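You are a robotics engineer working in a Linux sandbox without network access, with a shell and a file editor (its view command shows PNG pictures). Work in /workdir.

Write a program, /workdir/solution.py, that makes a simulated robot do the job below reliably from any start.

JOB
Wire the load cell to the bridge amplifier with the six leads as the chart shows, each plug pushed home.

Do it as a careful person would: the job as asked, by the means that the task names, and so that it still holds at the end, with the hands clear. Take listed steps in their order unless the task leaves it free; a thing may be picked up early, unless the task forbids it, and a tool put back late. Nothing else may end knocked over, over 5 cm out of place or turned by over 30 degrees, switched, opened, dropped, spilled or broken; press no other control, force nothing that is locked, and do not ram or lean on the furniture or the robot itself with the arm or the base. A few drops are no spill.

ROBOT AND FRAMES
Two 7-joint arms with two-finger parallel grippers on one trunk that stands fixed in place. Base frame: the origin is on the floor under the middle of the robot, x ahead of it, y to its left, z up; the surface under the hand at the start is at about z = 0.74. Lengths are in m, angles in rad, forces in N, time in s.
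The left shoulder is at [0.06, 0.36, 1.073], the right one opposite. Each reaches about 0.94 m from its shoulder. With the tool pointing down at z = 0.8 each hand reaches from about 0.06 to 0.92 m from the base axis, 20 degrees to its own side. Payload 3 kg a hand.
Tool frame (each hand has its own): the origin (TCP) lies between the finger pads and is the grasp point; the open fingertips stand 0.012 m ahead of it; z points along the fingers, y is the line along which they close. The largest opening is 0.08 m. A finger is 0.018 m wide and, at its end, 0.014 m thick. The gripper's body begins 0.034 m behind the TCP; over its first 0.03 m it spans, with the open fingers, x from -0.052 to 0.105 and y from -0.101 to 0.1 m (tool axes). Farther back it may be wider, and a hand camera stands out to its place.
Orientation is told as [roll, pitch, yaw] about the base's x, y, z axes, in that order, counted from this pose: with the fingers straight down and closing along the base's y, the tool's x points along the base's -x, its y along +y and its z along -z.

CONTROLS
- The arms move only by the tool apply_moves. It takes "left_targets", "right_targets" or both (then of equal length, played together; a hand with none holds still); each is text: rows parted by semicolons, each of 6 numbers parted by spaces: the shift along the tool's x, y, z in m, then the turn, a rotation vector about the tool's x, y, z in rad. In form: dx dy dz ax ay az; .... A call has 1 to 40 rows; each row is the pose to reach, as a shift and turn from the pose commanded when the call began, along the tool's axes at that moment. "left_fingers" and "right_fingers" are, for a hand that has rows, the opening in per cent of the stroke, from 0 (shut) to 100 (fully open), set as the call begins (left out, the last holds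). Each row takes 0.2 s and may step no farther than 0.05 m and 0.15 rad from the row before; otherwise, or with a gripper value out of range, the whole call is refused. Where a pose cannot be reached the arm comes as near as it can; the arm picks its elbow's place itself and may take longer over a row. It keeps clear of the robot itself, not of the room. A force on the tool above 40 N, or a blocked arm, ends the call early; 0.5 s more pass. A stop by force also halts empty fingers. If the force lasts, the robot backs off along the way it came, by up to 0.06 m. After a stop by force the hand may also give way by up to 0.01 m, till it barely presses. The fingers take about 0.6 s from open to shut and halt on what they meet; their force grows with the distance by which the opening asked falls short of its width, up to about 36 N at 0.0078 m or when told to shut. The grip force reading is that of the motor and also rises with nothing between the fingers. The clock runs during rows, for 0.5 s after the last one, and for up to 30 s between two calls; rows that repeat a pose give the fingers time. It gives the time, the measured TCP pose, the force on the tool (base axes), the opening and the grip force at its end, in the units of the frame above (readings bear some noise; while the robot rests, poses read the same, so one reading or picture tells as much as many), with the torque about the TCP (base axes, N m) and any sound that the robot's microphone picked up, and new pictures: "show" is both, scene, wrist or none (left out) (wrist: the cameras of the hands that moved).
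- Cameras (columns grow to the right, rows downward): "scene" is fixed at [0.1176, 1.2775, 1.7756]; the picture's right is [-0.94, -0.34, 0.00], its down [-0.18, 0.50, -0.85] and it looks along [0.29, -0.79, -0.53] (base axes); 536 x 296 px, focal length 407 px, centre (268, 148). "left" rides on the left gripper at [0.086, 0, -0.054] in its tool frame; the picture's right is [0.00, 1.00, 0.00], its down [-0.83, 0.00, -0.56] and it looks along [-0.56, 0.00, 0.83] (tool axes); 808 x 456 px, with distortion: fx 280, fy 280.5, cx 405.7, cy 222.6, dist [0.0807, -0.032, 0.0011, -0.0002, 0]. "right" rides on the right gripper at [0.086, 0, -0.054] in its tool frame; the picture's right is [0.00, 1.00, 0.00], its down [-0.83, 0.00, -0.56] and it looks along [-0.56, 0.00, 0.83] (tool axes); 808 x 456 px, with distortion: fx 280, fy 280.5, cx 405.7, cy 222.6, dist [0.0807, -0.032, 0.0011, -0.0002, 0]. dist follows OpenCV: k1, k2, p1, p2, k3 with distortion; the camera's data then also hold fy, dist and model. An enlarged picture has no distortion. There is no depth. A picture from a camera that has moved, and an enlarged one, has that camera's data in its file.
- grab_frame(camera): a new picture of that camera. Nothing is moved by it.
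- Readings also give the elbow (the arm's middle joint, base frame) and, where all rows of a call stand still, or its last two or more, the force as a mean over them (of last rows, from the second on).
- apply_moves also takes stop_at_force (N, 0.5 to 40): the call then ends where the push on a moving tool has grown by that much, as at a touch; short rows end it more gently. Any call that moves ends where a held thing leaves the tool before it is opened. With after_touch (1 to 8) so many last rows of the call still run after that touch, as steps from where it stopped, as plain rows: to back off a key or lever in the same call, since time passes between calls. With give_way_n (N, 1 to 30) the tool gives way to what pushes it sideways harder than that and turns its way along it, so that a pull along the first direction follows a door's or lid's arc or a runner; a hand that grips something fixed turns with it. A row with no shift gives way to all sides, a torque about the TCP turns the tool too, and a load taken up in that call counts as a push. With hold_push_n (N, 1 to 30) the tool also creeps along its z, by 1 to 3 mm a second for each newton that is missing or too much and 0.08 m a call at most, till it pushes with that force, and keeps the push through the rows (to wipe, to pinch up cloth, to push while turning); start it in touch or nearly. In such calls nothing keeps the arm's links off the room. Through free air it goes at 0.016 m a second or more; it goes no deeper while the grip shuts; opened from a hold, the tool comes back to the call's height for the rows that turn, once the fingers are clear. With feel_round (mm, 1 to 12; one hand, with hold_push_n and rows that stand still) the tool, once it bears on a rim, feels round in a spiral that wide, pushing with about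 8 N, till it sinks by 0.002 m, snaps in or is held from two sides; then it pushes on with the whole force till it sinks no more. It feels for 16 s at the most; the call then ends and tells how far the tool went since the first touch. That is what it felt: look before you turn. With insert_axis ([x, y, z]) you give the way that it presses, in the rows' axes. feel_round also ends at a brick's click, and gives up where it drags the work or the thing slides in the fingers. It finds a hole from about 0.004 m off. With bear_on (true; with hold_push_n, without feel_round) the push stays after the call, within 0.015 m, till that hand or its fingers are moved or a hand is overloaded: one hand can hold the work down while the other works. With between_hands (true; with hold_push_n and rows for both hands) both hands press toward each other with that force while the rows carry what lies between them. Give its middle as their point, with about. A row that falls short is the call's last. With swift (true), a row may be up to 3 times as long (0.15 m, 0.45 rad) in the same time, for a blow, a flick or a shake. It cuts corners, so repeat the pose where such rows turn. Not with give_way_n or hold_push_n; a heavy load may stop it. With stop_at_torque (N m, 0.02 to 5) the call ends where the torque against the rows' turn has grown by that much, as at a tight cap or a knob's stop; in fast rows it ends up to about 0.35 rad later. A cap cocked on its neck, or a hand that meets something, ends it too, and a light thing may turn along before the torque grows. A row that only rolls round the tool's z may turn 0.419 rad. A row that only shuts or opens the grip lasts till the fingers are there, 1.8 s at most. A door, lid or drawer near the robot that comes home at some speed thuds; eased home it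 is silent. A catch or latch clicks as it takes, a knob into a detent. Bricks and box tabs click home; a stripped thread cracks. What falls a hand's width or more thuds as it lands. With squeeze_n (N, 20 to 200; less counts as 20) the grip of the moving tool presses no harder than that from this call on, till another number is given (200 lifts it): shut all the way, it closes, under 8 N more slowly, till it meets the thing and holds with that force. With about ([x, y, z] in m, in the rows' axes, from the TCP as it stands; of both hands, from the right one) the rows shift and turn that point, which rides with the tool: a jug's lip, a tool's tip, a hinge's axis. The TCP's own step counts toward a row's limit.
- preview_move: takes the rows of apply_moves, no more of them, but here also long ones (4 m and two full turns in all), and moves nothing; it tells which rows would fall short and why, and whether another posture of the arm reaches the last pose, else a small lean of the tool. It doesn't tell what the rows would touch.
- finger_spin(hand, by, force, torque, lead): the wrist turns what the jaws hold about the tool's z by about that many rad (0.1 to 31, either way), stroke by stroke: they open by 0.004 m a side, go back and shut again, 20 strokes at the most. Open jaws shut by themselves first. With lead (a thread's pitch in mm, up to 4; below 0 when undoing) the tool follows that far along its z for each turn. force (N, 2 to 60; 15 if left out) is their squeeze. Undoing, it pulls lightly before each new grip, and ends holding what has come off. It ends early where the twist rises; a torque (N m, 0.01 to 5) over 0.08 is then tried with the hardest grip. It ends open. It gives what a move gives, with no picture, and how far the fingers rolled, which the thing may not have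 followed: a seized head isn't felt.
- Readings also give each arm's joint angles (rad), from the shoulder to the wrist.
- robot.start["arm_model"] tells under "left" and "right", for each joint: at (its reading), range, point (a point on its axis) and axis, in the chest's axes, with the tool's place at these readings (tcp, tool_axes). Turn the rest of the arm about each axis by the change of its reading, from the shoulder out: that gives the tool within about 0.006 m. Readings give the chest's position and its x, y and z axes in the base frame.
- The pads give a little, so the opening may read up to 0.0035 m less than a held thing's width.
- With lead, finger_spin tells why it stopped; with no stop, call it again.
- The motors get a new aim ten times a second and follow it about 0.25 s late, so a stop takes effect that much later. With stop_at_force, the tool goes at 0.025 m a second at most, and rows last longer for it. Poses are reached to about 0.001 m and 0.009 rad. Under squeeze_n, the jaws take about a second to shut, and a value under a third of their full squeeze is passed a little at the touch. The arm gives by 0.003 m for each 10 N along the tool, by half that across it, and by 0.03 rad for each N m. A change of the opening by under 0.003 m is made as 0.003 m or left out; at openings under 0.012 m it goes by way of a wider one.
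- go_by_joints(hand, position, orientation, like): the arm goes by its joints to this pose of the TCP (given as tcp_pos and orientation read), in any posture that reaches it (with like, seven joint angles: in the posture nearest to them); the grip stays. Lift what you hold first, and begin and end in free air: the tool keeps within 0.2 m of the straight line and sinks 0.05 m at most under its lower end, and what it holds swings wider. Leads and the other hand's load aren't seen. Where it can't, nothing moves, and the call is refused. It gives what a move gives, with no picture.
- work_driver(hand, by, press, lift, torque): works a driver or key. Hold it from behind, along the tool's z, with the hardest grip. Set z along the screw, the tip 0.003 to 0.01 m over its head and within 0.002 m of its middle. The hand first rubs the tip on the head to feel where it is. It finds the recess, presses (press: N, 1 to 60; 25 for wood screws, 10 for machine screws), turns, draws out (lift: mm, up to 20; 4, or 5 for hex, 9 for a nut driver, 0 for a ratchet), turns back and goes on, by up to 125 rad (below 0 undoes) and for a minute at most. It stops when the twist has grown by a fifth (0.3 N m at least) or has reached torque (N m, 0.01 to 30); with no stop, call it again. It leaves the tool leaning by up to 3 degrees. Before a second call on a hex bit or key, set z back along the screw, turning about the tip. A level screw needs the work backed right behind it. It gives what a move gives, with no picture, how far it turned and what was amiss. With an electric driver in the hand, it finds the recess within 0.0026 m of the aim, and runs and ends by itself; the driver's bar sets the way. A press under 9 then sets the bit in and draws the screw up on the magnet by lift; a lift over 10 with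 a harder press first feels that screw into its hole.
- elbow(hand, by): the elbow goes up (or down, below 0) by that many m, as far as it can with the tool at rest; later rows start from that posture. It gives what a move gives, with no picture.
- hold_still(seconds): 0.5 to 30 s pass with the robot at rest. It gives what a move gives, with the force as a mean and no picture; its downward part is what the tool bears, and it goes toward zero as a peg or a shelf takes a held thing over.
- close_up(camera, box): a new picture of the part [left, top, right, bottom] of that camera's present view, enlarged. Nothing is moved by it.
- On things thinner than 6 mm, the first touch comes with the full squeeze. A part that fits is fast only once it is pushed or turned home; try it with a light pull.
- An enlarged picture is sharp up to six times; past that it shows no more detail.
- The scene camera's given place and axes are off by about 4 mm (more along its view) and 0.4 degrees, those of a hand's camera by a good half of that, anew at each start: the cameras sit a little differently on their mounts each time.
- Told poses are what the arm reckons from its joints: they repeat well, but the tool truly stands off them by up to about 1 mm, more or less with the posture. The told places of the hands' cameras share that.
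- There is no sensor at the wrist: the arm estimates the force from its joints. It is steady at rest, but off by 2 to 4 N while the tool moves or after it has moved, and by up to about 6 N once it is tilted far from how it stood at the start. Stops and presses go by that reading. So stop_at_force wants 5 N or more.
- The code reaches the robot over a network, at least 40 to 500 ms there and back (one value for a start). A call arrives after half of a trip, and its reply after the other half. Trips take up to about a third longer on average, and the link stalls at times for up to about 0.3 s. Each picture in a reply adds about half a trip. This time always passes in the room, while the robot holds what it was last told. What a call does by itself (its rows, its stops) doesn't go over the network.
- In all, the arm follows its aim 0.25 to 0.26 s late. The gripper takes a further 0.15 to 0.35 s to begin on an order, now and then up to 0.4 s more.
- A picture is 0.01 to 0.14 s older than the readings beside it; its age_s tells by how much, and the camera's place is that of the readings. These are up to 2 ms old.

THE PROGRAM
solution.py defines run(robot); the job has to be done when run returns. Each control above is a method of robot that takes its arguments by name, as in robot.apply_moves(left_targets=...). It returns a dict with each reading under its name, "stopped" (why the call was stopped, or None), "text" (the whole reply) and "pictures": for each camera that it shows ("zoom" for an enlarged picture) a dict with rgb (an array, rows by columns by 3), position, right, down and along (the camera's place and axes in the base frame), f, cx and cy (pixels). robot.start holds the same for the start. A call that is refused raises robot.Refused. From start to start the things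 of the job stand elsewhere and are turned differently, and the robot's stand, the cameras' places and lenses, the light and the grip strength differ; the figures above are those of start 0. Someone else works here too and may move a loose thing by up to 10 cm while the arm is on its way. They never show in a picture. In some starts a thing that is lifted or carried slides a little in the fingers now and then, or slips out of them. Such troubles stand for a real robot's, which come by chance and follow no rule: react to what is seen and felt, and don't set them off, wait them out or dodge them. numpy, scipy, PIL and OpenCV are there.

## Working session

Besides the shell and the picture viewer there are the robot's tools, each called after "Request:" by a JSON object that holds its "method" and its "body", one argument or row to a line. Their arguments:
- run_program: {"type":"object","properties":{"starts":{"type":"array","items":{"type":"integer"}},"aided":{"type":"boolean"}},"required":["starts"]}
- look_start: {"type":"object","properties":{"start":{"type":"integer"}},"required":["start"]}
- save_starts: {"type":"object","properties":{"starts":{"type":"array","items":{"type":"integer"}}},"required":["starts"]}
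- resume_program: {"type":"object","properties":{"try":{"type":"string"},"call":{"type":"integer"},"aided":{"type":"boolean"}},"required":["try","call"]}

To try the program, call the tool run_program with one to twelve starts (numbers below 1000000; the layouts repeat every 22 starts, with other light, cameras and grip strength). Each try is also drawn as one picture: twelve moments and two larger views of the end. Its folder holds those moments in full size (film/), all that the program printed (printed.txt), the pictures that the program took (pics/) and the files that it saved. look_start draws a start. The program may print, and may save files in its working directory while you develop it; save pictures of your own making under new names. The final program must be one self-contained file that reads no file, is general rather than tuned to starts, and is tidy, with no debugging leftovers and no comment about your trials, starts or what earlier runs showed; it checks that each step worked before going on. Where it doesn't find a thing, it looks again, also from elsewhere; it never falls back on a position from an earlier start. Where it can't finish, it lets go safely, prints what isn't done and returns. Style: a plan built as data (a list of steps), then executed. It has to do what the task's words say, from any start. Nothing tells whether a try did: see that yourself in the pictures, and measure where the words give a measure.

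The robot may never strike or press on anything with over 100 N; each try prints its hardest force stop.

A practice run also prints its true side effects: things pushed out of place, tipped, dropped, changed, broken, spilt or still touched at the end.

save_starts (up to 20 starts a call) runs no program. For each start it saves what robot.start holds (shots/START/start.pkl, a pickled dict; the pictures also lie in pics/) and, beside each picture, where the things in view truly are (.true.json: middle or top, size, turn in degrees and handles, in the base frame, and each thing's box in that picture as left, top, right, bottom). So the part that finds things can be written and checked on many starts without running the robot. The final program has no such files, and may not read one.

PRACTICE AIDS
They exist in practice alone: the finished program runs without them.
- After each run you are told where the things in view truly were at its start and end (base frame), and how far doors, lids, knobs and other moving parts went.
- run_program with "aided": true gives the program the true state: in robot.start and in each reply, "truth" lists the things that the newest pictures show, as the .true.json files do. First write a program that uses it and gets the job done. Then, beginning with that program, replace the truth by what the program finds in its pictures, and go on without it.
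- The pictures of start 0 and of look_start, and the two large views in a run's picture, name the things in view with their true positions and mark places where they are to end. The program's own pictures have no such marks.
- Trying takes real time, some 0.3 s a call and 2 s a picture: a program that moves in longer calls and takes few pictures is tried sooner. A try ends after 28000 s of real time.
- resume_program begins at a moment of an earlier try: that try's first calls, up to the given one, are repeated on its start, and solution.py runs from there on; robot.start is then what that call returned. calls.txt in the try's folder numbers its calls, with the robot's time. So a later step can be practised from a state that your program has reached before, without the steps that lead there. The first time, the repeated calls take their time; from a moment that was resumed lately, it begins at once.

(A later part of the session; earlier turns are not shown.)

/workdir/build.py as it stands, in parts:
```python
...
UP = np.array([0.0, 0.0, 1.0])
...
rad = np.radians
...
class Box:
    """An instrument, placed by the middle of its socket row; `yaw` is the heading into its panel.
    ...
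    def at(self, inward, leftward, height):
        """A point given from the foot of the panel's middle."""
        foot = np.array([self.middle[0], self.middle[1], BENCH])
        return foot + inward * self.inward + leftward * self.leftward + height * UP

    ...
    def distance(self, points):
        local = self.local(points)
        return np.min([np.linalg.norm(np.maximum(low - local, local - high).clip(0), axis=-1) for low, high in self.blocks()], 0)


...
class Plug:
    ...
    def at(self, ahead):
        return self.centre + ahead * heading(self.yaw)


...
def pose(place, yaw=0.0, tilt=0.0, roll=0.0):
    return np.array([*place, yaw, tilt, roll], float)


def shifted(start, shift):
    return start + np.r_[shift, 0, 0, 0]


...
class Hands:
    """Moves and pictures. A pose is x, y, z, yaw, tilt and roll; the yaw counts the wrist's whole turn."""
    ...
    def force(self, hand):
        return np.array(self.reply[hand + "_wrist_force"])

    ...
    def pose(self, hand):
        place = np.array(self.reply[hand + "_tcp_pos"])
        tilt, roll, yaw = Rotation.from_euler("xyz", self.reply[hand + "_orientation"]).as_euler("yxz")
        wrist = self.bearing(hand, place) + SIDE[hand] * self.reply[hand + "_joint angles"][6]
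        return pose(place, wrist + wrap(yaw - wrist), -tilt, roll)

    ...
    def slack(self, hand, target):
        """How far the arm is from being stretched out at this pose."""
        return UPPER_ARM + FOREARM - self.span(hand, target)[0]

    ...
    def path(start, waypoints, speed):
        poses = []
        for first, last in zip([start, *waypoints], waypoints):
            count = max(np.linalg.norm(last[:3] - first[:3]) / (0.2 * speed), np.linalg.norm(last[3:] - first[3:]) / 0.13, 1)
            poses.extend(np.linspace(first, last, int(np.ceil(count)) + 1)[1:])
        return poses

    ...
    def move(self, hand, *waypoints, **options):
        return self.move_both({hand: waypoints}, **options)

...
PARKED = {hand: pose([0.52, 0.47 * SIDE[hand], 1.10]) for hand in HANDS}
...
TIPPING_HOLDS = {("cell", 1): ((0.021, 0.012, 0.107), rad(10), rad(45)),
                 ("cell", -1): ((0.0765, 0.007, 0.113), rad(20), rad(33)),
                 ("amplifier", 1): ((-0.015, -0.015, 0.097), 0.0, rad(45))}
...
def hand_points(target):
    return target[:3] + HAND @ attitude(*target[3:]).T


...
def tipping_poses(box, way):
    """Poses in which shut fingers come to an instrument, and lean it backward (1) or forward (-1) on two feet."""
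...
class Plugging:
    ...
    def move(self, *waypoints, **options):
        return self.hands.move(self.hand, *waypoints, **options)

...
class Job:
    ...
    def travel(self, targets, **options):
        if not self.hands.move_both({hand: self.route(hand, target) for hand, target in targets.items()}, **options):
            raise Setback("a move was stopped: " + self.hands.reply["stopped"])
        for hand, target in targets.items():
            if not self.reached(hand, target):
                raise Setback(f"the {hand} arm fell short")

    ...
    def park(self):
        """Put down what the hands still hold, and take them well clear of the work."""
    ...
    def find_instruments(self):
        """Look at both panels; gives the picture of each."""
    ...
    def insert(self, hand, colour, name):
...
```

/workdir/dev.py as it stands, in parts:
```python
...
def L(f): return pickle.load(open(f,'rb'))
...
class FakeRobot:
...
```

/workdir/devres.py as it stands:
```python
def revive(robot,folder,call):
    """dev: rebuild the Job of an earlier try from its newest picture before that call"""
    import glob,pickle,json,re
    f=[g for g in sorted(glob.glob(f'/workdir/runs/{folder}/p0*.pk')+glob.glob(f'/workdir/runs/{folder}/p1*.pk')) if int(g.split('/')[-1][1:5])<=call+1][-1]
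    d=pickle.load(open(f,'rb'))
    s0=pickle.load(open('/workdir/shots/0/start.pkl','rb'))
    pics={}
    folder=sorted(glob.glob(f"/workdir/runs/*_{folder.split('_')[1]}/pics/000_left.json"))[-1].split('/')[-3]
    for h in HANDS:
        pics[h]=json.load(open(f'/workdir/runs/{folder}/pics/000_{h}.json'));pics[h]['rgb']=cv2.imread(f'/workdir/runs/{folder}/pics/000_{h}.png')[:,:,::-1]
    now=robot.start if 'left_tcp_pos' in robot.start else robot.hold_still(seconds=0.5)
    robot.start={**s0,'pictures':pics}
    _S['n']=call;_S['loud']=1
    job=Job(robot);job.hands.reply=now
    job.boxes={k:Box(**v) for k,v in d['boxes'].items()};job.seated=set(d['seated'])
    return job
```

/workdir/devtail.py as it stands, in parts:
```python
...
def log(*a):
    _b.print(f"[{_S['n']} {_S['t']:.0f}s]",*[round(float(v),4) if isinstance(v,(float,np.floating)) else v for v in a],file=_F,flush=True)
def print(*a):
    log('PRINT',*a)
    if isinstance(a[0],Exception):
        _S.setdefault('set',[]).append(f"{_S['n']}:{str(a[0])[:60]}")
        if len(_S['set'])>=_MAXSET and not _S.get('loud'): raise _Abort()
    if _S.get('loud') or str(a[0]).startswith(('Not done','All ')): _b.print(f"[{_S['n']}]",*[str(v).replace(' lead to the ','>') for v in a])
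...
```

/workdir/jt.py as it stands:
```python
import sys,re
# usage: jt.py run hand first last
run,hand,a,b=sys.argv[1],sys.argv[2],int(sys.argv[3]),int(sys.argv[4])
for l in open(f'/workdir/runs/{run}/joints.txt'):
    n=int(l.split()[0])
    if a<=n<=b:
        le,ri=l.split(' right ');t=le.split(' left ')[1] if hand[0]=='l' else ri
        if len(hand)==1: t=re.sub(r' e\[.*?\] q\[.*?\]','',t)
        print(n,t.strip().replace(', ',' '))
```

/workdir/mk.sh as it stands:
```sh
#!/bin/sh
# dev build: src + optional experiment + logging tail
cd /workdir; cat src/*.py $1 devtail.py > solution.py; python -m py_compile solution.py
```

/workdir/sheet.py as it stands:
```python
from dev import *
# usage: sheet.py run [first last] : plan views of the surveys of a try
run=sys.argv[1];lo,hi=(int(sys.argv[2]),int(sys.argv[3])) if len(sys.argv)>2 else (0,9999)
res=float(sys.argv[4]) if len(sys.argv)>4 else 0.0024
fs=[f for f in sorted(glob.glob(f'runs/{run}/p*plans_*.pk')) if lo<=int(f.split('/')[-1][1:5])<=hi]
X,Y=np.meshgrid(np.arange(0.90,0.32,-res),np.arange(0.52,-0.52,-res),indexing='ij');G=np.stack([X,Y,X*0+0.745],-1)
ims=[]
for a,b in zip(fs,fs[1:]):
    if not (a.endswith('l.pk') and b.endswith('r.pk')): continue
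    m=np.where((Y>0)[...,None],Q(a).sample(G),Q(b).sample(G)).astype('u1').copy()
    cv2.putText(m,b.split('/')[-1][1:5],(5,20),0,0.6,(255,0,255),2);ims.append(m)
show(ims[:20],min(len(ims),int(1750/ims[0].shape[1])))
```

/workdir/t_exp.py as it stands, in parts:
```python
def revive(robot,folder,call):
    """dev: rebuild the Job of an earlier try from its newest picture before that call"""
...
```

```bash
cd /workdir && python jt.py 055_start119 right 50 70; cat runs/055_start119/log.txt | cut -c1-200; ls runs/055_start119/film; python - <<'E'
from dev import *
d=L(sorted(glob.glob('runs/055_start119/p0*.pk'))[-1]);print(d['boxes'])
E
```

```text
51 [0.6207 -0.1691 0.9169] [-0.002 -0.438 0.007] e[0.2201 -0.3301 1.356] q[0.096 0.267 0.18 2.286 -0.77 0.225 0.976] f[-1.8 -0.6 2.2] w0.0795
54 [0.6842 -0.0929 0.8061] [-0.002 -0.747 0.018] e[0.333 -0.332 1.251] q[-0.026 0.761 0.438 1.852 -2.019 0.457 2.061] f[-2.2 0.6 -0.4] w0.0
55 [0.6889 -0.0934 0.7762] [0.007 -0.756 0.01] e[0.3489 -0.3449 1.2241] q[-0.087 0.864 0.511 1.808 -2.119 0.517 2.086] f[-2.1 0.9 0.0] w0.0
56 [0.6972 -0.0925 0.7756] [-0.005 -0.752 0.028] e[0.3552 -0.358 1.2131] q[-0.147 0.909 0.579 1.785 -2.114 0.552 2.009] f[-7.7 -0.4 0.2] w0.0
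57 [0.7028 -0.0897 0.776] [-0.002 -0.74 0.021] e[0.357 -0.357 1.209] q[-0.141 0.922 0.579 1.761 -2.079 0.543 1.974] f[-14.1 2.4 -1.3] w0.0
58 [0.7041 -0.0903 0.7758] [-0.005 -0.74 0.025] e[0.3568 -0.3571 1.2079] q[-0.141 0.923 0.578 1.758 -2.075 0.543 1.967] f[-2.7 0.0 0.0] w0.0
59 [0.7119 -0.0889 0.7792] [0.008 -0.752 0.013] e[0.359 -0.356 1.2052] q[-0.14 0.934 0.578 1.731 -2.079 0.536 1.967] f[-17.2 0.6 5.2] w0.0
60 [0.6261 -0.1728 0.9137] [-0.007 -0.436 0.007] e[0.2461 -0.402 1.3381] q[-0.546 0.424 0.833 2.218 -1.173 0.419 1.216] f[-2.0 1.6 -0.5] w0.0799
63 [0.6924 -0.2431 0.8408] [0.004 -0.751 -0.085] e[0.304 -0.4299 1.278] q[-0.471 0.674 0.628 2.005 -2.147 0.428 2.019] f[-2.4 0.8 0.5] w0.0142
[58 112s]    ! stopped in row 3 (right hand): the force on the tool passed its limit at 42 N (the readings are from after the stop); the commanded pose is now the measured one []
[59 114s] PRINT (43, 0, 0.008, 0, 0.036) 0.1 [-8. -0.  0.] [-14.   2.  -1.] [-3.  0.  0.] STOProw 3 (at 42 N  [-17.   1.   5.]
[62 117s] box amplifier [0.011  0.0049 0.0001] -5.5634
[63 121s]    ! stopped in row 7 (right hand): the force on the tool passed its limit at 153 N (the readings are from after the stop); the commanded pose is now the measured one []
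[63 121s] real 164.4456 cpu 1.184
00_0s.png
01_5s.png
02_19s.png
03_24s.png
04_38s.png
05_59s.png
06_73s.png
07_83s.png
08_94s.png
09_102s.png
10_117s.png
11_121s.png
{'cell': {'name': 'cell', 'middle': array([0.7533, 0.0628, 0.7811]), 'yaw': np.float64(0.00607483139695205), 'slope': np.float64(-0.0025747311148099574), 'rings': 6, 'filled': frozenset()}, 'amplifier': {'name': 'amplifier', 'middle': array([ 0.713 , -0.1925,  0.7798]), 'yaw': np.float64(0.018737991531234816), 'slope': np.float64(-0.0012243648460776115), 'rings': 6, 'filled': frozenset()}}
```

View /workdir/runs/055_start119/film.png

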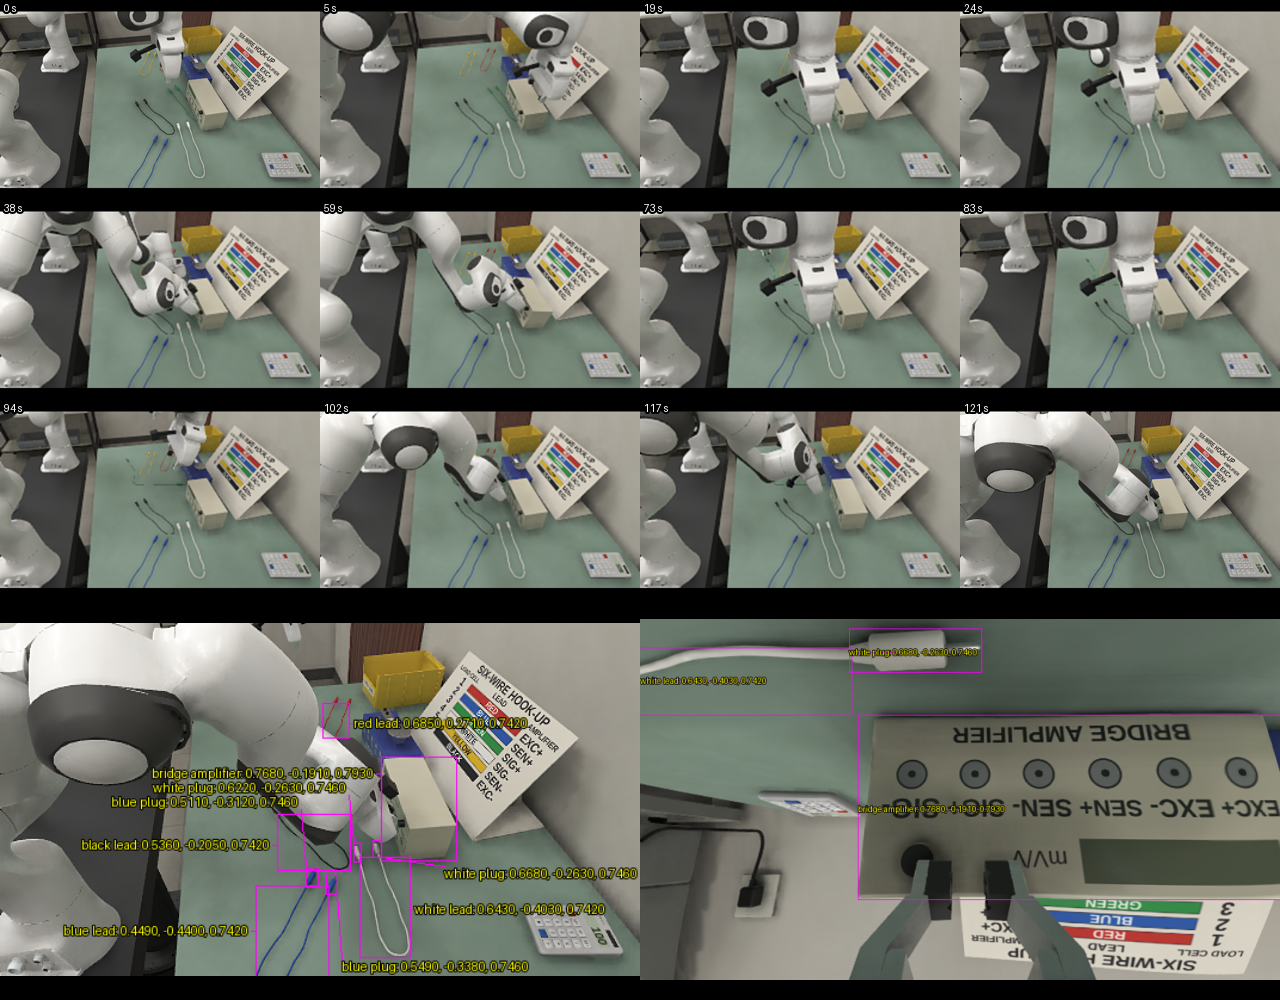

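```bash
cd /workdir; cat devres.py > t_exp.py && cat >> t_exp.py <<'E'
def run(robot):
    job=revive(robot,'054_start119',50);h=job.hands
    # tilt, opening, speed, yaw offset, height
    V=[(43,0.014,.008,0,.036),(43,0,.003,0,.036),(43,0,.008,0,.06),(52,0,.008,0,.04),(36,0,.008,0,.06),(43,0,.008,0,.025),(25,0,.008,0,.07),(43,0.014,.008,0,.06),(36,0.014,.008,0,.06),(43,0,.008,0,.036)]
    W=[('amplifier',.1),('amplifier',.1),('amplifier',-.045),('amplifier',-.045),('amplifier',.1),('cell',-.1),('amplifier',.1),('amplifier',-.045),('cell',-.1),('amplifier',.1)]
    for (tilt,op,sp,yo,ht),(name,lw) in zip(V,W):
        job.find_instruments();b=job.boxes[name]
        P=lambda d:pose(b.at(d-0.0146,lw,ht),b.yaw+rad(yo),rad(tilt))
        job.travel({**PARKED,'right':shifted(P(-0.04),0.01*UP)},opening=op,speed=.15)
        h.move('right',P(-0.008),speed=0.03)
        out=[]
        for d,s in ((0.003,0.003),(0.009,sp),(0.015,sp),(0.021,sp)):
            ok=h.move('right',P(d),speed=s,stop_at_force=30)
            out.append(str(h.force('right').round(0))+('' if ok else ' STOP'+h.reply['stopped'][11:18]+h.reply['stopped'].split('(the read')[0][-8:]))
        print((tilt,op,sp,yo,ht),name,lw,*out)
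        h.move('right',P(0.01),speed=0.01);h.move('right',P(-0.04),speed=0.05)
E
./mk.sh t_exp.py
```

```text
(no output)
```

Request:
{"method": "resume_program", "body": {
  "try": "054_start119",
  "call": 50
}}

```text
start 119: the program crashed; ended at 302 s after 82 calls; force stops 9, the hardest at 99 N; side effects: none; picture: runs/056_start119/film.png
truly, at the start (base frame, m): red lead middle [0.685, 0.271, 0.742]; red plug middle [0.725, 0.408, 0.746], turned -5.0 degrees; red plug middle [0.766, 0.387, 0.746], turned 151.0 degrees; blue lead middle [0.449, -0.44, 0.742]; blue plug middle [0.511, -0.312, 0.746], turned -16.0 degrees; blue plug middle [0.549, -0.338, 0.746], turned 142.0 degrees; green lead middle [0.699, -0.146, 0.742]; green plug middle [0.639, -0.018, 0.746], turned -167.0 degrees; green plug middle [0.683, -0.005, 0.746], turned -167.0 degrees; white lead middle [0.643, -0.403, 0.742]; white plug middle [0.622, -0.263, 0.746], turned 175.0 degrees; white plug middle [0.668, -0.263, 0.746], turned 174.0 degrees; yellow lead middle [0.554, 0.25, 0.742]; yellow plug middle [0.585, 0.389, 0.746], turned 146.0 degrees; yellow plug middle [0.628, 0.372, 0.746], turned -16.0 degrees; black lead middle [0.536, -0.205, 0.742]
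truly, at the end (base frame, m): red lead middle [0.685, 0.271, 0.742]; red plug middle [0.725, 0.408, 0.746], turned -5.0 degrees; red plug middle [0.766, 0.387, 0.746], turned 151.0 degrees; blue lead middle [0.449, -0.44, 0.742]; blue plug middle [0.511, -0.312, 0.746], turned -16.0 degrees; blue plug middle [0.549, -0.338, 0.746], turned 142.0 degrees; green lead middle [0.516, 0.123, 0.742]; green plug middle [0.708, 0.02, 0.746], turned -93.0 degrees; white lead middle [0.643, -0.403, 0.742]; white plug middle [0.642, -0.266, 0.746], turned 156.0 degrees; white plug middle [0.668, -0.263, 0.746], turned 174.0 degrees; yellow lead middle [0.554, 0.25, 0.742]; yellow plug middle [0.585, 0.389, 0.746], turned 146.0 degrees; yellow plug middle [0.628, 0.372, 0.746], turned -16.0 degrees; black lead middle [0.517, -0.202, 0.743]; black plug middle [0.452, -0.082, 0.746], turned 9.0 degrees
[59] (43, 0.014, 0.008, 0, 0.036) amplifier 0.1 [-8. -2. -1.] [-13.   0.  -1.] [-2. -0. -1.] STOProw 5 (at 59 N  [-18.  -2.   9.]
[81] (43, 0, 0.003, 0, 0.036) amplifier 0.1 [-8. -0.  1.] [-15.   2.  -1.] [-2. -1. -0.] STOProw 10 at 44 N  [-13.   1.   4.]
[92] (43, 0, 0.008, 0, 0.06) amplifier -0.045 [-10.   1.  -1.] [-17.   2.   0.] [-1.  0. -2.] STOProw 5 (at 92 N  [-19.  -2.   2.]
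[105] (52, 0, 0.008, 0, 0.04) amplifier -0.045 [-19.   0.  14.] [-28.   0.  20.] [-3.  1.  0.] STOProw 7 (at 99 N  [-24. -14.  15.]
[118] (36, 0, 0.008, 0, 0.06) amplifier 0.1 [-5.  0.  1.] [-2.  1. -0.] STOProw 5 (at 41 N  [-2.  1.  0.] STOProw 7 (at 40 N  [-1.  1. -1.] STOProw 6 (at 40 N 
[129] (43, 0, 0.008, 0, 0.025) cell -0.1 [-10.   1.  10.] [-26.  -3.  16.] [-2. -0. -1.] STOProw 3 (at 40 N  [-2.  1. -1.] STOProw 12 at 56 N 
0 seated 0 0 None
Traceback (most recent call last):
  File "solution.py", line 1623, in run
    try: _run(_Proxy(robot))
         ~~~~^^^^^^^^^^^^^^^
  File "solution.py", line 1571, in run
    job.find_instruments();b=job.boxes[name]
    ~~~~~~~~~~~~~~~~~~~~^^
  File "solution.py", line 1190, in find_instruments
    self.stand(place, rad(25))
    ~~~~~~~~~~^^^^^^^^^^^^^^^^
  File "solution.py", line 1147, in stand
    self.travel(targets, opening=STROKE)
    ~~~~~~~~~~~^^^^^^^^^^^^^^^^^^^^^^^^^
  File "solution.py", line 1141, in travel
    raise Setback(f"the {hand} arm fell short")
<run_path>.Setback: the right arm fell short
```

```bash
cd /workdir; cat devres.py > t_exp.py && cat >> t_exp.py <<'E'
def run(robot):
    job=revive(robot,'054_start119',50);h=job.hands
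    # tilt, roll, yaw offset, tracking, height
    V=[(42,12,0,0,.04),(42,0,5,1,.04),(42,12,0,0,.04),(42,0,-5,.3,.04),(42,0,0,1,.04),(42,-12,0,0,.04),(42,0,-5,1,.04),(42,0,-5,.3,.04),(42,0,5,1,.04),(42,12,5,1,.04)]
    W=[('amplifier',.1),('amplifier',.1),('amplifier',-.045),('amplifier',-.045),('amplifier',.1),('cell',-.1),('cell',-.1),('amplifier',-.045),('amplifier',.1),('amplifier',.1)]
    for (tilt,ro,yo,tr,ht),(name,lw) in zip(V,W):
        job.park();job.find_instruments();b=job.boxes[name]
        P=lambda d:pose(b.at(d-0.0146,lw,ht),b.yaw+rad(yo)-tr*np.sign(lw)*max(d-0.004,0)/0.2,rad(tilt),rad(ro))
        job.travel({**PARKED,'right':shifted(P(-0.04),0.01*UP)},opening=0,speed=.15)
        h.move('right',P(-0.01),speed=0.03)
        out=[]
        for d,s in ((0.003,0.003),(0.009,.008),(0.015,.008),(0.021,.008)):
            ok=h.move('right',P(d),speed=s,stop_at_force=30)
            out.append(str(h.force('right').round(0))+('' if ok else ' STOP'+h.reply['stopped'][11:18]+h.reply['stopped'].split('(the read')[0][-8:]))
        o=[x for k,x in job.boxes.items() if k!=name][0]
        print((tilt,ro,yo,tr,ht),name,lw,*out,o.distance(hand_points(h.pose('right'))).min().round(3))
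        h.move('right',P(0.01),speed=0.01);h.move('right',P(-0.04),speed=0.05)
E
./mk.sh t_exp.py
```

```text
(no output)
```

Request:
{"method": "resume_program", "body": {
  "try": "054_start119",
  "call": 50
}}

```text
start 119: the program ran to its end; ended at 399 s after 124 calls; force stops 12, the hardest at 77 N; side effects: none; picture: runs/057_start119/film.png
truly, at the start (base frame, m): red lead middle [0.685, 0.271, 0.742]; red plug middle [0.725, 0.408, 0.746], turned -5.0 degrees; red plug middle [0.766, 0.387, 0.746], turned 151.0 degrees; blue lead middle [0.449, -0.44, 0.742]; blue plug middle [0.511, -0.312, 0.746], turned -16.0 degrees; blue plug middle [0.549, -0.338, 0.746], turned 142.0 degrees; green lead middle [0.699, -0.146, 0.742]; green plug middle [0.639, -0.018, 0.746], turned -167.0 degrees; green plug middle [0.683, -0.005, 0.746], turned -167.0 degrees; white lead middle [0.643, -0.403, 0.742]; white plug middle [0.622, -0.263, 0.746], turned 175.0 degrees; white plug middle [0.668, -0.263, 0.746], turned 174.0 degrees; yellow lead middle [0.554, 0.25, 0.742]; yellow plug middle [0.585, 0.389, 0.746], turned 146.0 degrees; yellow plug middle [0.628, 0.372, 0.746], turned -16.0 degrees; black lead middle [0.536, -0.205, 0.742]
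truly, at the end (base frame, m): red lead middle [0.685, 0.271, 0.742]; red plug middle [0.725, 0.408, 0.746], turned -5.0 degrees; red plug middle [0.766, 0.387, 0.746], turned 151.0 degrees; blue lead middle [0.449, -0.44, 0.742]; blue plug middle [0.511, -0.312, 0.746], turned -16.0 degrees; blue plug middle [0.549, -0.338, 0.746], turned 142.0 degrees; green lead middle [0.516, 0.123, 0.742]; green plug middle [0.708, 0.02, 0.746], turned -93.0 degrees; white lead middle [0.643, -0.403, 0.742]; white plug middle [0.622, -0.263, 0.746], turned 175.0 degrees; white plug middle [0.668, -0.263, 0.746], turned 174.0 degrees; yellow lead middle [0.554, 0.25, 0.742]; yellow plug middle [0.585, 0.389, 0.746], turned 146.0 degrees; yellow plug middle [0.628, 0.372, 0.746], turned -16.0 degrees; black lead middle [0.536, -0.205, 0.742]; black plug middle [0.453, -0.087, 0.746], turned -166.0 degrees
[61] (42, 12, 0, 0, 0.04) amplifier 0.1 [-7.  1. -1.] [-13.   2.   0.] [-1.  0.  0.] STOProw 4 (at 62 N  [-15.   2.   4.] 0.037
[73] (42, 0, 5, 1, 0.04) amplifier 0.1 [-15.  -2.   5.] [-12.  -1.   6.] STOProw 6 (at 40 N  [-18.   1.   9.] [-2. -0. -1.] STOProw 4 (at 40 N  0.023
[85] (42, 12, 0, 0, 0.04) amplifier -0.045 [-11.   1.   1.] [-17.   1.  -0.] [-8. -1.  2.] STOProw 6 (at 77 N  [-22.  -3.   2.] 0.092
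[98] (42, 0, -5, 0.3, 0.04) amplifier -0.045 [-14.  -0.   0.] [-24.  -4.   6.] [-6.  1.  3.] STOProw 6 (at 46 N  [-26.  -3.   9.] 0.081
[111] (42, 0, 0, 1, 0.04) amplifier 0.1 [-8.  1.  0.] [-12.   3.  -0.] [-14.   3.  -1.] [-12.   1.  -2.] 0.0
[123] (42, -12, 0, 0, 0.04) cell -0.1 [-8.  0. -1.] [-18.   0.  -1.] [-5. -0. -0.] STOProw 4 (at 42 N  [-3.  1. -1.] STOProw 7 (at 40 N  0.022
[135] (42, 0, -5, 1, 0.04) cell -0.1 [-10.  -2.   1.] [-2.  1. -2.] STOProw 5 (at 45 N  [-4.  0. -1.] STOProw 7 (at 40 N  [-3. -0. -0.] STOProw 7 (at 40 N  0.016
[147] (42, 0, -5, 0.3, 0.04) amplifier -0.045 [-14.  -3.   1.] [-3. -1. -1.] STOProw 7 (at 40 N  [-23.  -1.   1.] [-26.  -2.   6.] 0.071
[160] (42, 0, 5, 1, 0.04) amplifier 0.1 [-13.  -2.   1.] [-4.  1. -1.] STOProw 4 (at 40 N  [-3.  1. -1.] STOProw 9 (tool got [-3.  1.  1.] STOProw 8 (tool got 0.0
[172] (42, 12, 5, 1, 0.04) amplifier 0.1 [-10.  -1.   1.] [-22.  -2.   6.] [-7. -1.  2.] STOProw 5 (tool got [-7. -2.  3.] STOProw 8 (tool got 0.0
0 seated 0 0 None
```

```bash
cd /workdir; cat devres.py > t_exp.py && cat >> t_exp.py <<'E'
def run(robot):
    job=revive(robot,'054_start122',22);h=job.hands
    for yaw,tilt,rise,sp in [(0,45,0,.003),(10,45,0.004,.003),(0,45,0.004,.003),(10,45,0,.0015),(10,40,0.004,.003),(10,45,0,.003)]:
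        TIPPING_HOLDS['cell',1]=((0.021, 0.012, 0.107), rad(yaw), rad(tilt))
        b=job.boxes['cell'];clear,touching,leaning=tipping_poses(b,1);touching=shifted(touching,rise*UP);leaning=shifted(leaning,rise*UP)
        first=shifted(clear,0.003*b.inward)
        job.travel({"right": shifted(clear, 0.05 * UP)}, opening=0)
        h.move('right',clear,speed=0.02);h.move('right',first,speed=0.003)
        out=[str(h.force('right').round(0))]
        for p,s in ((touching,sp),((3*touching+leaning)/4,0.003),(leaning,0.005),(touching,0.005),(clear,0.005)):
            ok=h.move('right',p,speed=s,stop_at_force=30)
            out.append(str(h.force('right').round(0))+('' if ok else ' STOP'+h.reply['stopped'][11:18]+h.reply['stopped'].split('(the read')[0][-8:]))
        print((yaw,tilt,rise,sp),round(h.slack('right',leaning),3),*out)
E
./mk.sh t_exp.py; python - <<'E'
import glob,re,subprocess
for f in sorted(glob.glob('/workdir/runs/05[14]_start*/log.txt')):
    run=f.split('/')[-2]
    for l in open(f):
        if 'drawn' in l:
            n=int(l[1:].split()[0]);print(run,l.split()[3],subprocess.run(['python','jt.py',run,'r',str(n-2),str(n-2)],capture_output=True,text=True).stdout.strip())
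E
```

```text
051_start23 True 27 [0.7569 0.1253 0.8475] [0.0 -0.785 0.23] f[-10.4 -4.8 5.2] w0.0
051_start25 True 24 [0.8133 0.0648 0.855] [-0.003 -0.581 0.548] f[7.7 4.7 2.7] w0.0
051_start25 True 56 [0.7244 -0.2461 0.8368] [-0.005 -0.785 0.058] f[-6.3 3.5 1.8] w0.0
051_start27 True 24 [0.8172 0.0699 0.8478] [0.0 -0.785 0.148] f[-2.3 -1.4 1.9] w0.0
051_start27 True 62 [0.7799 -0.2264 0.8372] [-0.011 -0.782 -0.075] f[-5.4 0.1 1.0] w0.0
051_start29 True 24 [0.7701 0.1261 0.8472] [0.0 -0.784 0.143] f[-10.7 -2.9 0.4] w0.0
051_start33 True 24 [0.8183 0.0696 0.8469] [0.0 -0.784 0.129] f[-5.8 -1.8 1.3] w0.0
051_start38 True 27 [0.7564 0.1217 0.8479] [-0.005 -0.789 0.192] f[-9.6 -6.2 0.6] w0.0
051_start39 True 78 [0.7439 -0.1512 0.8362] [0.003 -0.784 -0.047] f[-6.6 -1.4 -0.6] w0.0
051_start41 True 24 [0.7575 0.011 0.848] [-0.003 -0.786 0.155] f[-8.7 -3.8 1.1] w0.0
054_start110 True 28 [0.7614 0.0765 0.8473] [-0.004 -0.786 0.272] f[-11.3 -5.1 1.8] w0.0
054_start113 True 28 [0.8119 0.0652 0.8542] [0.0 -0.579 0.545] f[9.4 2.6 -1.5] w0.0
054_start113 True 64 [0.7237 -0.2451 0.8357] [-0.005 -0.785 0.056] f[-6.4 0.0 -0.3] w0.0
054_start119 True 28 [0.7007 -0.2073 0.8368] [0.003 -0.78 0.017] f[-8.0 -0.6 0.5] w0.0
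054_start122 False 27 [0.7391 0.1641 0.8974] [0.002 -0.786 0.429] f[2.3 0.3 1.5] w0.0
054_start122 False 67 [0.7384 0.1648 0.8961] [-0.005 -0.784 0.435] f[1.6 0.6 0.3] w0.0
054_start122 False 106 [0.7412 0.1629 0.8958] [0.0 -0.782 0.426] f[2.2 -0.2 1.5] w0.0
054_start123 True 28 [0.8362 0.0569 0.8538] [-0.002 -0.583 0.372] f[8.0 -0.8 -2.0] w0.0
054_start125 True 28 [0.7268 0.1144 0.8468] [0.003 -0.789 0.204] f[-11.5 -3.0 -0.4] w0.0
054_start125 True 64 [0.7379 -0.1656 0.8362] [-0.005 -0.784 0.023] f[-3.4 1.3 -1.0] w0.0
054_start127 True 28 [0.7436 -0.1525 0.8369] [0.007 -0.782 -0.056] f[-6.8 0.4 -1.4] w0.0
054_start130 True 28 [0.8236 0.0737 0.8479] [-0.005 -0.793 0.182] f[-10.6 -2.2 1.2] w0.0
054_start131 True 28 [0.7986 0.0151 0.8539] [0.005 -0.583 0.546] f[8.4 0.9 0.2] w0.0
```

Request:
{"method": "resume_program", "body": {
  "try": "054_start122",
  "call": 22
}}

```text
start 122: the program crashed; ended at 41 s after 1 calls; force stops 0; side effects: lc red lead a is still touched; picture: runs/058_start122/film.png
truly, at the start (base frame, m): red lead middle [0.68, 0.246, 0.742]; red plug middle [0.718, 0.343, 0.746], turned 99.0 degrees; red plug middle [0.762, 0.356, 0.746], turned -167.0 degrees; blue lead middle [0.508, -0.306, 0.742]; blue plug middle [0.528, -0.166, 0.746], turned 2.0 degrees; blue plug middle [0.572, -0.18, 0.746], turned 159.0 degrees; green lead middle [0.593, -0.039, 0.742]; green plug middle [0.621, 0.1, 0.746], turned 156.0 degrees; green plug middle [0.664, 0.084, 0.746], turned 154.0 degrees; white lead middle [0.669, -0.417, 0.742]; white plug middle [0.687, -0.277, 0.746], turned 159.0 degrees; white plug middle [0.731, -0.29, 0.746], turned 158.0 degrees; yellow lead middle [0.541, 0.219, 0.742]; yellow plug middle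 [0.446, 0.324, 0.746], turned -161.0 degrees; yellow plug middle [0.485, 0.349, 0.746], turned 39.0 degrees; black lead middle [0.406, -0.095, 0.742]
truly, at the end (base frame, m): red lead middle [0.681, 0.245, 0.746]; red plug middle [0.719, 0.34, 0.766], turned 67.0 degrees; red plug middle [0.762, 0.356, 0.746], turned -167.0 degrees; blue lead middle [0.508, -0.306, 0.742]; blue plug middle [0.528, -0.166, 0.746], turned 2.0 degrees; blue plug middle [0.572, -0.18, 0.746], turned 159.0 degrees; green lead middle [0.593, -0.039, 0.742]; green plug middle [0.621, 0.1, 0.746], turned 156.0 degrees; green plug middle [0.664, 0.084, 0.746], turned 154.0 degrees; white lead middle [0.669, -0.417, 0.742]; white plug middle [0.687, -0.277, 0.746], turned 159.0 degrees; white plug middle [0.731, -0.29, 0.746], turned 158.0 degrees; yellow lead middle [0.541, 0.219, 0.742]; yellow plug middle [0.446, 0.324, 0.746], turned -161.0 degrees; yellow plug middle [0.485, 0.349, 0.746], turned 39.0 degrees; black lead middle [0.406, -0.095, 0.742]
0 seated 0 0 None
Traceback (most recent call last):
  File "solution.py", line 1620, in run
    try: _run(_Proxy(robot))
         ~~~~^^^^^^^^^^^^^^^
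  File "solution.py", line 1571, in run
    job.travel({"right": shifted(clear, 0.05 * UP)}, opening=0)
    ~~~~~~~~~~^^^^^^^^^^^^^^^^^^^^^^^^^^^^^^^^^^^^^^^^^^^^^^^^^
  File "solution.py", line 1141, in travel
    raise Setback(f"the {hand} arm fell short")
<run_path>.Setback: the right arm fell short
```

```bash
cd /workdir && python - <<'E'
s=open('t_exp.py').read()
s=s.replace("    for yaw,tilt,rise,sp in","    h.move('left',shifted(h.pose('left'),np.array([-0.07,0.045,0])),speed=0.03);print(h.force('left'))\n    for yaw,tilt,rise,sp in")
s=s.replace('''        job.travel({"right": shifted(clear, 0.05 * UP)}, opening=0)
''','''        try: job.travel({"right": shifted(clear, 0.05 * UP)}, opening=0)
        except Setback: print(yaw,tilt,h.slack('right',leaning),[l for l in h.reply['text'].splitlines() if 'reach' in l]);continue
''')
open('t_exp.py','w').write(s)
E
./mk.sh t_exp.py
```

```text
(no output)
```

Request:
{"method": "resume_program", "body": {
  "try": "054_start122",
  "call": 22
}}

```text
start 122: the program ran to its end; ended at 234 s after 49 calls; force stops 1, the hardest at 40 N; side effects: lc cell is still touched; lc red lead a is still touched; picture: runs/059_start122/film.png
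truly, at the start (base frame, m): red lead middle [0.68, 0.246, 0.742]; red plug middle [0.718, 0.343, 0.746], turned 99.0 degrees; red plug middle [0.762, 0.356, 0.746], turned -167.0 degrees; blue lead middle [0.508, -0.306, 0.742]; blue plug middle [0.528, -0.166, 0.746], turned 2.0 degrees; blue plug middle [0.572, -0.18, 0.746], turned 159.0 degrees; green lead middle [0.593, -0.039, 0.742]; green plug middle [0.621, 0.1, 0.746], turned 156.0 degrees; green plug middle [0.664, 0.084, 0.746], turned 154.0 degrees; white lead middle [0.669, -0.417, 0.742]; white plug middle [0.687, -0.277, 0.746], turned 159.0 degrees; white plug middle [0.731, -0.29, 0.746], turned 158.0 degrees; yellow lead middle [0.541, 0.219, 0.742]; yellow plug middle [0.446, 0.324, 0.746], turned -161.0 degrees; yellow plug middle [0.485, 0.349, 0.746], turned 39.0 degrees; black lead middle [0.406, -0.095, 0.742]
truly, at the end (base frame, m): red lead middle [0.662, 0.255, 0.746]; red plug middle [0.649, 0.385, 0.766], turned 34.0 degrees; red plug middle [0.762, 0.356, 0.746], turned -166.0 degrees; blue lead middle [0.508, -0.306, 0.742]; blue plug middle [0.528, -0.166, 0.746], turned 2.0 degrees; blue plug middle [0.572, -0.18, 0.746], turned 159.0 degrees; green lead middle [0.593, -0.039, 0.742]; green plug middle [0.621, 0.1, 0.746], turned 156.0 degrees; green plug middle [0.664, 0.084, 0.746], turned 154.0 degrees; yellow lead middle [0.541, 0.219, 0.742]; yellow plug middle [0.446, 0.324, 0.746], turned -161.0 degrees; yellow plug middle [0.485, 0.349, 0.746], turned 42.0 degrees; black lead middle [0.406, -0.095, 0.742]; black plug middle [0.42, 0.046, 0.746], turned 161.0 degrees; black plug middle [0.464, 0.034, 0.746], turned 159.0 degrees; load cell stand middle [0.777,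 0.162, 0.801], turned -75.0 degrees
[23] [-0.3 -0.9  0.4]
[31] (0, 45, 0, 0.003) 0.021 [ 2. -1.  1.] [-7. -3.  2.] [-13.  -3.   2.] [-10.   2.   3.] [-14.   4.   0.] [2. 0. 1.]
[39] (10, 45, 0.004, 0.003) 0.025 [ 3. -2.  1.] [-13.  -7.   4.] [-14.  -8.   8.] [-12.  -8.   8.] [-15. -12.  11.] [-4.  2.  1.] STOProw 7 (at 40 N 
[47] (0, 45, 0.004, 0.003) 0.021 [ 2. -0.  2.] [-3. -2.  1.] [-13.  -4.   0.] [-10.  -3.   2.] [-6. -3. 10.] [ 3. -0.  1.]
[55] (10, 45, 0, 0.0015) 0.024 [ 4. -0.  1.] [-12.  -9.   3.] [-13. -10.   5.] [-10. -10.   4.] [-14. -11.   6.] [2. 0. 1.]
[63] (10, 40, 0.004, 0.003) 0.02 [ 1. -0.  1.] [-11.  -6.  -0.] [-11.  -8.  -0.] [-9. -5. -3.] [-11.  -5.  -3.] [ 2. -0.  1.]
[71] (10, 45, 0, 0.003) 0.024 [2. 0. 1.] [-14.  -9.   6.] [-15. -10.  11.] [-12. -10.  11.] [-18. -12.  16.] [-13.  -9.   3.] STOProw 6 (tool got
0 seated 0 0 None
```

```bash
cd /workdir; cat > /tmp/sl.py <<'E'
import sys;sys.path.insert(0,'/workdir')
from dev import *
for run in sorted(glob.glob('runs/05[14]_start*')):
    n=int(run.split('start')[1]);d=L(sorted(glob.glob(run+'/p0012*.pk'))[0]);b=Box(**d['boxes']['cell']);h=Hands(FakeRobot(n%22))
    o=[]
    for yaw,tilt in ((0,45),(10,45),(0,48)):
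        TIPPING_HOLDS['cell',1]=((0.021, 0.012, 0.107), rad(yaw), rad(tilt));o.append(min(h.slack('right',p) for p in tipping_poses(b,1)))
    print(n%22,n,np.round(o,3),round(min(h.slack('right',p) for p in tipping_poses(b,-1)),3),'PINNED' if 'draw out [<red' in open(run+'/log.txt').read() else '')
E
python /tmp/sl.py | sort -n; sed -n 55,106p runs/054_start120/log.txt | cut -c1-180; python sheet.py 054_start120 360 512 0.003
```

```text
0 110 [0.056 0.061 0.059] 0.018 PINNED
1 23 [0.031 0.038 0.034] -0.002 PINNED
2 112 [0.016 0.024 0.019] -0.014 
3 113 [0.072 0.075 0.074] 0.028 PINNED
3 25 [0.071 0.074 0.074] 0.028 PINNED
4 26 [0.008 0.012 0.011] -0.033 
5 27 [0.012 0.018 0.015] -0.022 PINNED
6 116 [-0.024 -0.018 -0.021] -0.059 
7 29 [0.017 0.025 0.02 ] -0.012 PINNED
8 30 [0.009 0.014 0.012] -0.028 
9 119 [0.045 0.051 0.047] 0.01 
10 120 [0.044 0.048 0.047] 0.005 
11 33 [0.01  0.016 0.012] -0.023 PINNED
12 122 [0.021 0.025 0.023] -0.02 PINNED
13 123 [0.048 0.054 0.051] 0.012 PINNED
14 36 [-0.044 -0.037 -0.041] -0.077 
15 125 [0.06  0.067 0.063] 0.028 PINNED
16 38 [0.033 0.04  0.036] 0.002 PINNED
17 127 [0.025 0.032 0.028] -0.009 
17 39 [0.025 0.031 0.028] -0.01 
18 40 [-0.01  -0.002 -0.007] -0.041 
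19 41 [0.091 0.097 0.094] 0.056 PINNED
20 130 [0.005 0.011 0.008] -0.031 PINNED
21 131 [0.107 0.109 0.11 ] 0.063 PINNED
[340 744s] landing <red 0.476,0.108 -58d s0.06>
[342 770s] refused left [0.4783 0.1843 1.11   0.     0.5236 0.    ] [2.608, 0.862, -2.197, 2.608, 0.777, 0.716, -0.124]
[350 792s] lie [-3.1 -0.   0.3 -0. ] 0.7825
[363 817s]   push 11.5:0 9.4:-0 7.3:-1 5.6:1 4.6:3 3.3:7 2.3:7 1.2:6 0.0:9 SNAP [ 8.8 -0.9  0.3] -0.0002
[368 824s] red [<red 0.565,0.093 103d s0.69>]
[368 824s] direct amplifier <right 0.567,0.084 103d/30 cost 2.50 tail 0.00 > 
[379 852s] lie [-3.7 -0.   1.3 -2.9] 0.7041
[392 877s]   push 11.5:1 10.7:2 8.2:4 6.5:2 5.3:6 4.5:6 3.3:11 2.1:4 0.6:7(5~6) SNAP [ 7.1 -1.1  1.5] -0.0005
[399 889s] untwist right [ 0.521  -0.4705  1.0992  0.001  -0.007  -0.002 ]
[406 897s] yellow [<yellow 0.462,0.139 -60d s0.40>, <yellow 0.505,0.071 135d s0.38>]
[406 897s] direct cell <left 0.457,0.147 -60d/30 cost 2.92 tail 0.00 > 
[408 904s] PRINT the yellow lead is not where it was seen
[412 911s] inspect 10 10 10 0
[421 920s] yellow [<yellow 0.460,0.141 -59d s0.40>, <yellow 0.505,0.071 -53d s0.39>]
[421 920s] direct cell <left 0.499,0.079 -53d/30 cost 2.83 tail 0.00 > twisted
[423 926s] PRINT the yellow lead is not where it was seen
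[424 930s] untwist left [ 0.5192  0.4705  1.0993  0.     -0.     -0.003 ]
[428 937s] inspect 10 10 10 0
[437 946s] yellow [<yellow 0.503,0.074 136d s0.39>, <yellow 0.461,0.139 -59d s0.38>]
[437 946s] direct cell <right 0.509,0.067 136d/30 cost 2.85 tail 0.00 > 
[439 954s] PRINT the yellow lead is not where it was seen
[443 963s] inspect 10 10 10 0
[448 972s] untwist right [ 0.519  -0.4697  1.1    -0.004  -0.      0.002 ]
[455 981s] yellow [<yellow 0.456,0.149 -60d s0.41>, <yellow 0.502,0.075 135d s0.38>]
[455 981s] landing <yellow 0.476,0.096 58d s0.06>
[455 981s] relocate <left 0.478,0.111 -57d/10 cost 4.22 tail 0.04 >
[468 1010s] yellow [<yellow 0.425,-0.014 -111d s0.68>, <yellow 0.402,0.004 -142d s0.66>]
[468 1010s] landing <yellow 0.428,0.048 0d s0.06>
[468 1010s] relocate <right 0.425,-0.014 89d/0 cost 2.72 tail 0.00 back>
[472 1020s]    ! stopped in row 3 (right hand): the force on the tool changed by as much as was asked; the commanded pose now lies on the row's line, as far along as the tool got [
[473 1022s]    ! stopped in row 1 (right hand): the force on the tool passed its limit at 40 N (the readings are from after the stop); the commanded pose is now the measured one []
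[474 1023s] PRINT the fingers did not close on the yellow lead alone
[477 1027s] inspect 10 10 10 0
[480 1030s] yellow [<yellow 0.426,-0.015 -109d s0.69>, <yellow 0.401,0.004 -145d s0.65>]
[480 1030s] landing <yellow 0.428,0.048 0d s0.06>
[480 1030s] relocate <right 0.401,0.004 35d/0 cost 3.44 tail 0.00 back>
[484 1039s]    ! stopped in row 3 (right hand): the force on the tool changed by as much as was asked; the commanded pose now lies on the row's line, as far along as the tool got [
[486 1042s] PRINT the fingers did not close on the yellow lead alone
[490 1050s] inspect 10 10 10 0
[493 1053s] yellow [<yellow 0.426,-0.017 -112d s0.69>, <yellow 0.402,0.002 -147d s0.64>]
[493 1053s] landing <yellow 0.428,0.048 0d s0.06>
[493 1053s] relocate <right 0.426,-0.017 88d/0 cost 3.75 tail 0.00 back>
[497 1063s]    ! stopped in row 3 (right hand): the force on the tool changed by as much as was asked; the commanded pose now lies on the row's line, as far along as the tool got [
[499 1066s] PRINT the fingers did not close on the yellow lead alone
[503 1073s] inspect 10 10 10 0
[506 1076s] yellow [<yellow 0.426,-0.018 -111d s0.69>, <yellow 0.401,0.002 -147d s0.65>]
[506 1076s] landing <yellow 0.428,0.048 0d s0.06>
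[506 1076s] relocate <right 0.401,0.002 33d/0 cost 4.31 tail 0.00 back>
[510 1085s]    ! stopped in row 2 (right hand): the force on the tool passed its limit at 40 N (the readings are from after the stop); the commanded pose is now the measured one []
[512 1088s] PRINT the fingers did not close on the yellow lead alone
[512 1088s] real 2041.922 cpu 46.6124
```

View /workdir/view/a.png

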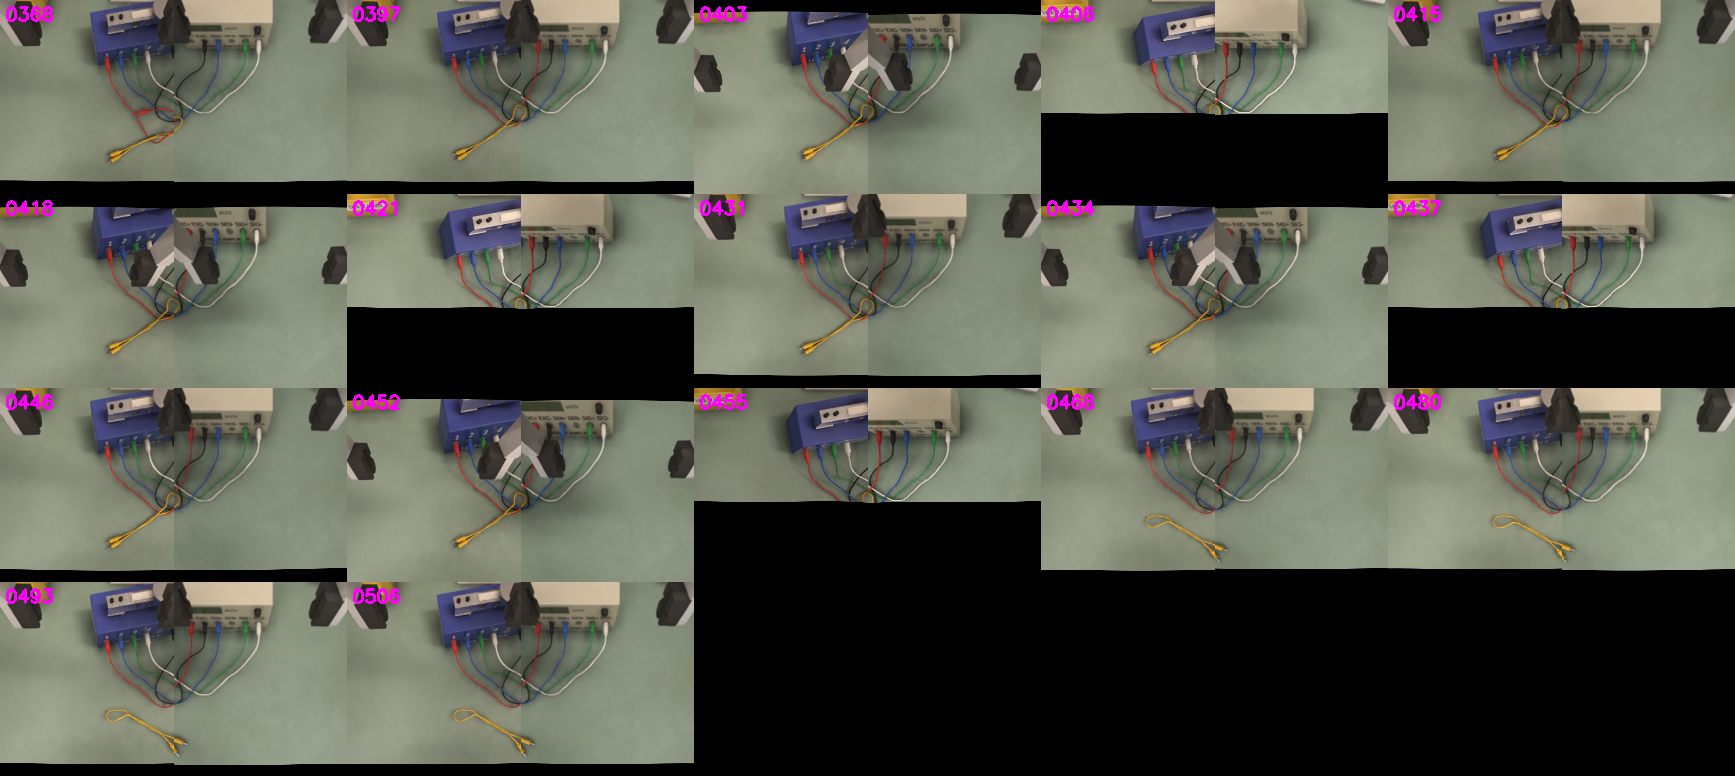

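```bash
cd /workdir && grep -n "order\|clear\|relocate\|direct" runs/054_start120/log.txt | head -24 | cut -c1-170; python sheet.py 054_start120 10 366 0.003
```

```text
1:[12 11s] order ['green', 'black', 'white', 'blue', 'red', 'yellow']
2:[15 14s] clear [<black 0.580,-0.009 121d s0.69>, <black 0.540,-0.033 122d s0.68>]
4:[15 14s] relocate <right 0.585,-0.017 121d/30 cost 0.00 tail 0.00 >
5:[28 45s] clear [<white 0.645,-0.249 111d s0.75>, <white 0.687,-0.230 109d s0.74>]
7:[28 45s] relocate <left 0.645,-0.249 -69d/25 cost 1.91 tail 0.00 back>
12:[47 92s] relocate <right 0.644,-0.006 63d/10 cost 2.21 tail 0.08 >
14:[60 125s] direct cell <left 0.487,0.048 27d/30 cost 0.70 tail 0.00 > 
19:[92 206s] direct amplifier <right 0.495,0.013 -16d/30 cost 1.30 tail 0.00 > 
24:[134 281s] direct cell <right 0.535,-0.046 100d/30 cost 0.74 tail 0.00 > 
29:[165 357s] direct amplifier <left 0.533,-0.054 -83d/30 cost 1.50 tail 0.00 > 
34:[200 432s] direct cell <right 0.497,-0.181 67d/30 cost 0.00 tail 0.00 > 
39:[232 510s] direct amplifier <right 0.552,-0.158 -73d/30 cost 0.62 tail 0.00 > 
44:[266 576s] direct amplifier <right 0.588,-0.231 127d/30 cost 0.00 tail 0.00 > 
49:[298 656s] direct cell <right 0.506,-0.200 103d/30 cost 0.00 tail 0.00 > 
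54:[335 733s] direct cell <left 0.564,0.281 87d/30 cost 0.66 tail 0.00 > 
60:[368 824s] direct amplifier <right 0.567,0.084 103d/30 cost 2.50 tail 0.00 > 
65:[406 897s] direct cell <left 0.457,0.147 -60d/30 cost 2.92 tail 0.00 > 
69:[421 920s] direct cell <left 0.499,0.079 -53d/30 cost 2.83 tail 0.00 > twisted
74:[437 946s] direct cell <right 0.509,0.067 136d/30 cost 2.85 tail 0.00 > 
80:[455 981s] relocate <left 0.478,0.111 -57d/10 cost 4.22 tail 0.04 >
83:[468 1010s] relocate <right 0.425,-0.014 89d/0 cost 2.72 tail 0.00 back>
90:[480 1030s] relocate <right 0.401,0.004 35d/0 cost 3.44 tail 0.00 back>
96:[493 1053s] relocate <right 0.426,-0.017 88d/0 cost 3.75 tail 0.00 back>
102:[506 1076s] relocate <right 0.401,0.002 33d/0 cost 4.31 tail 0.00 back>
```

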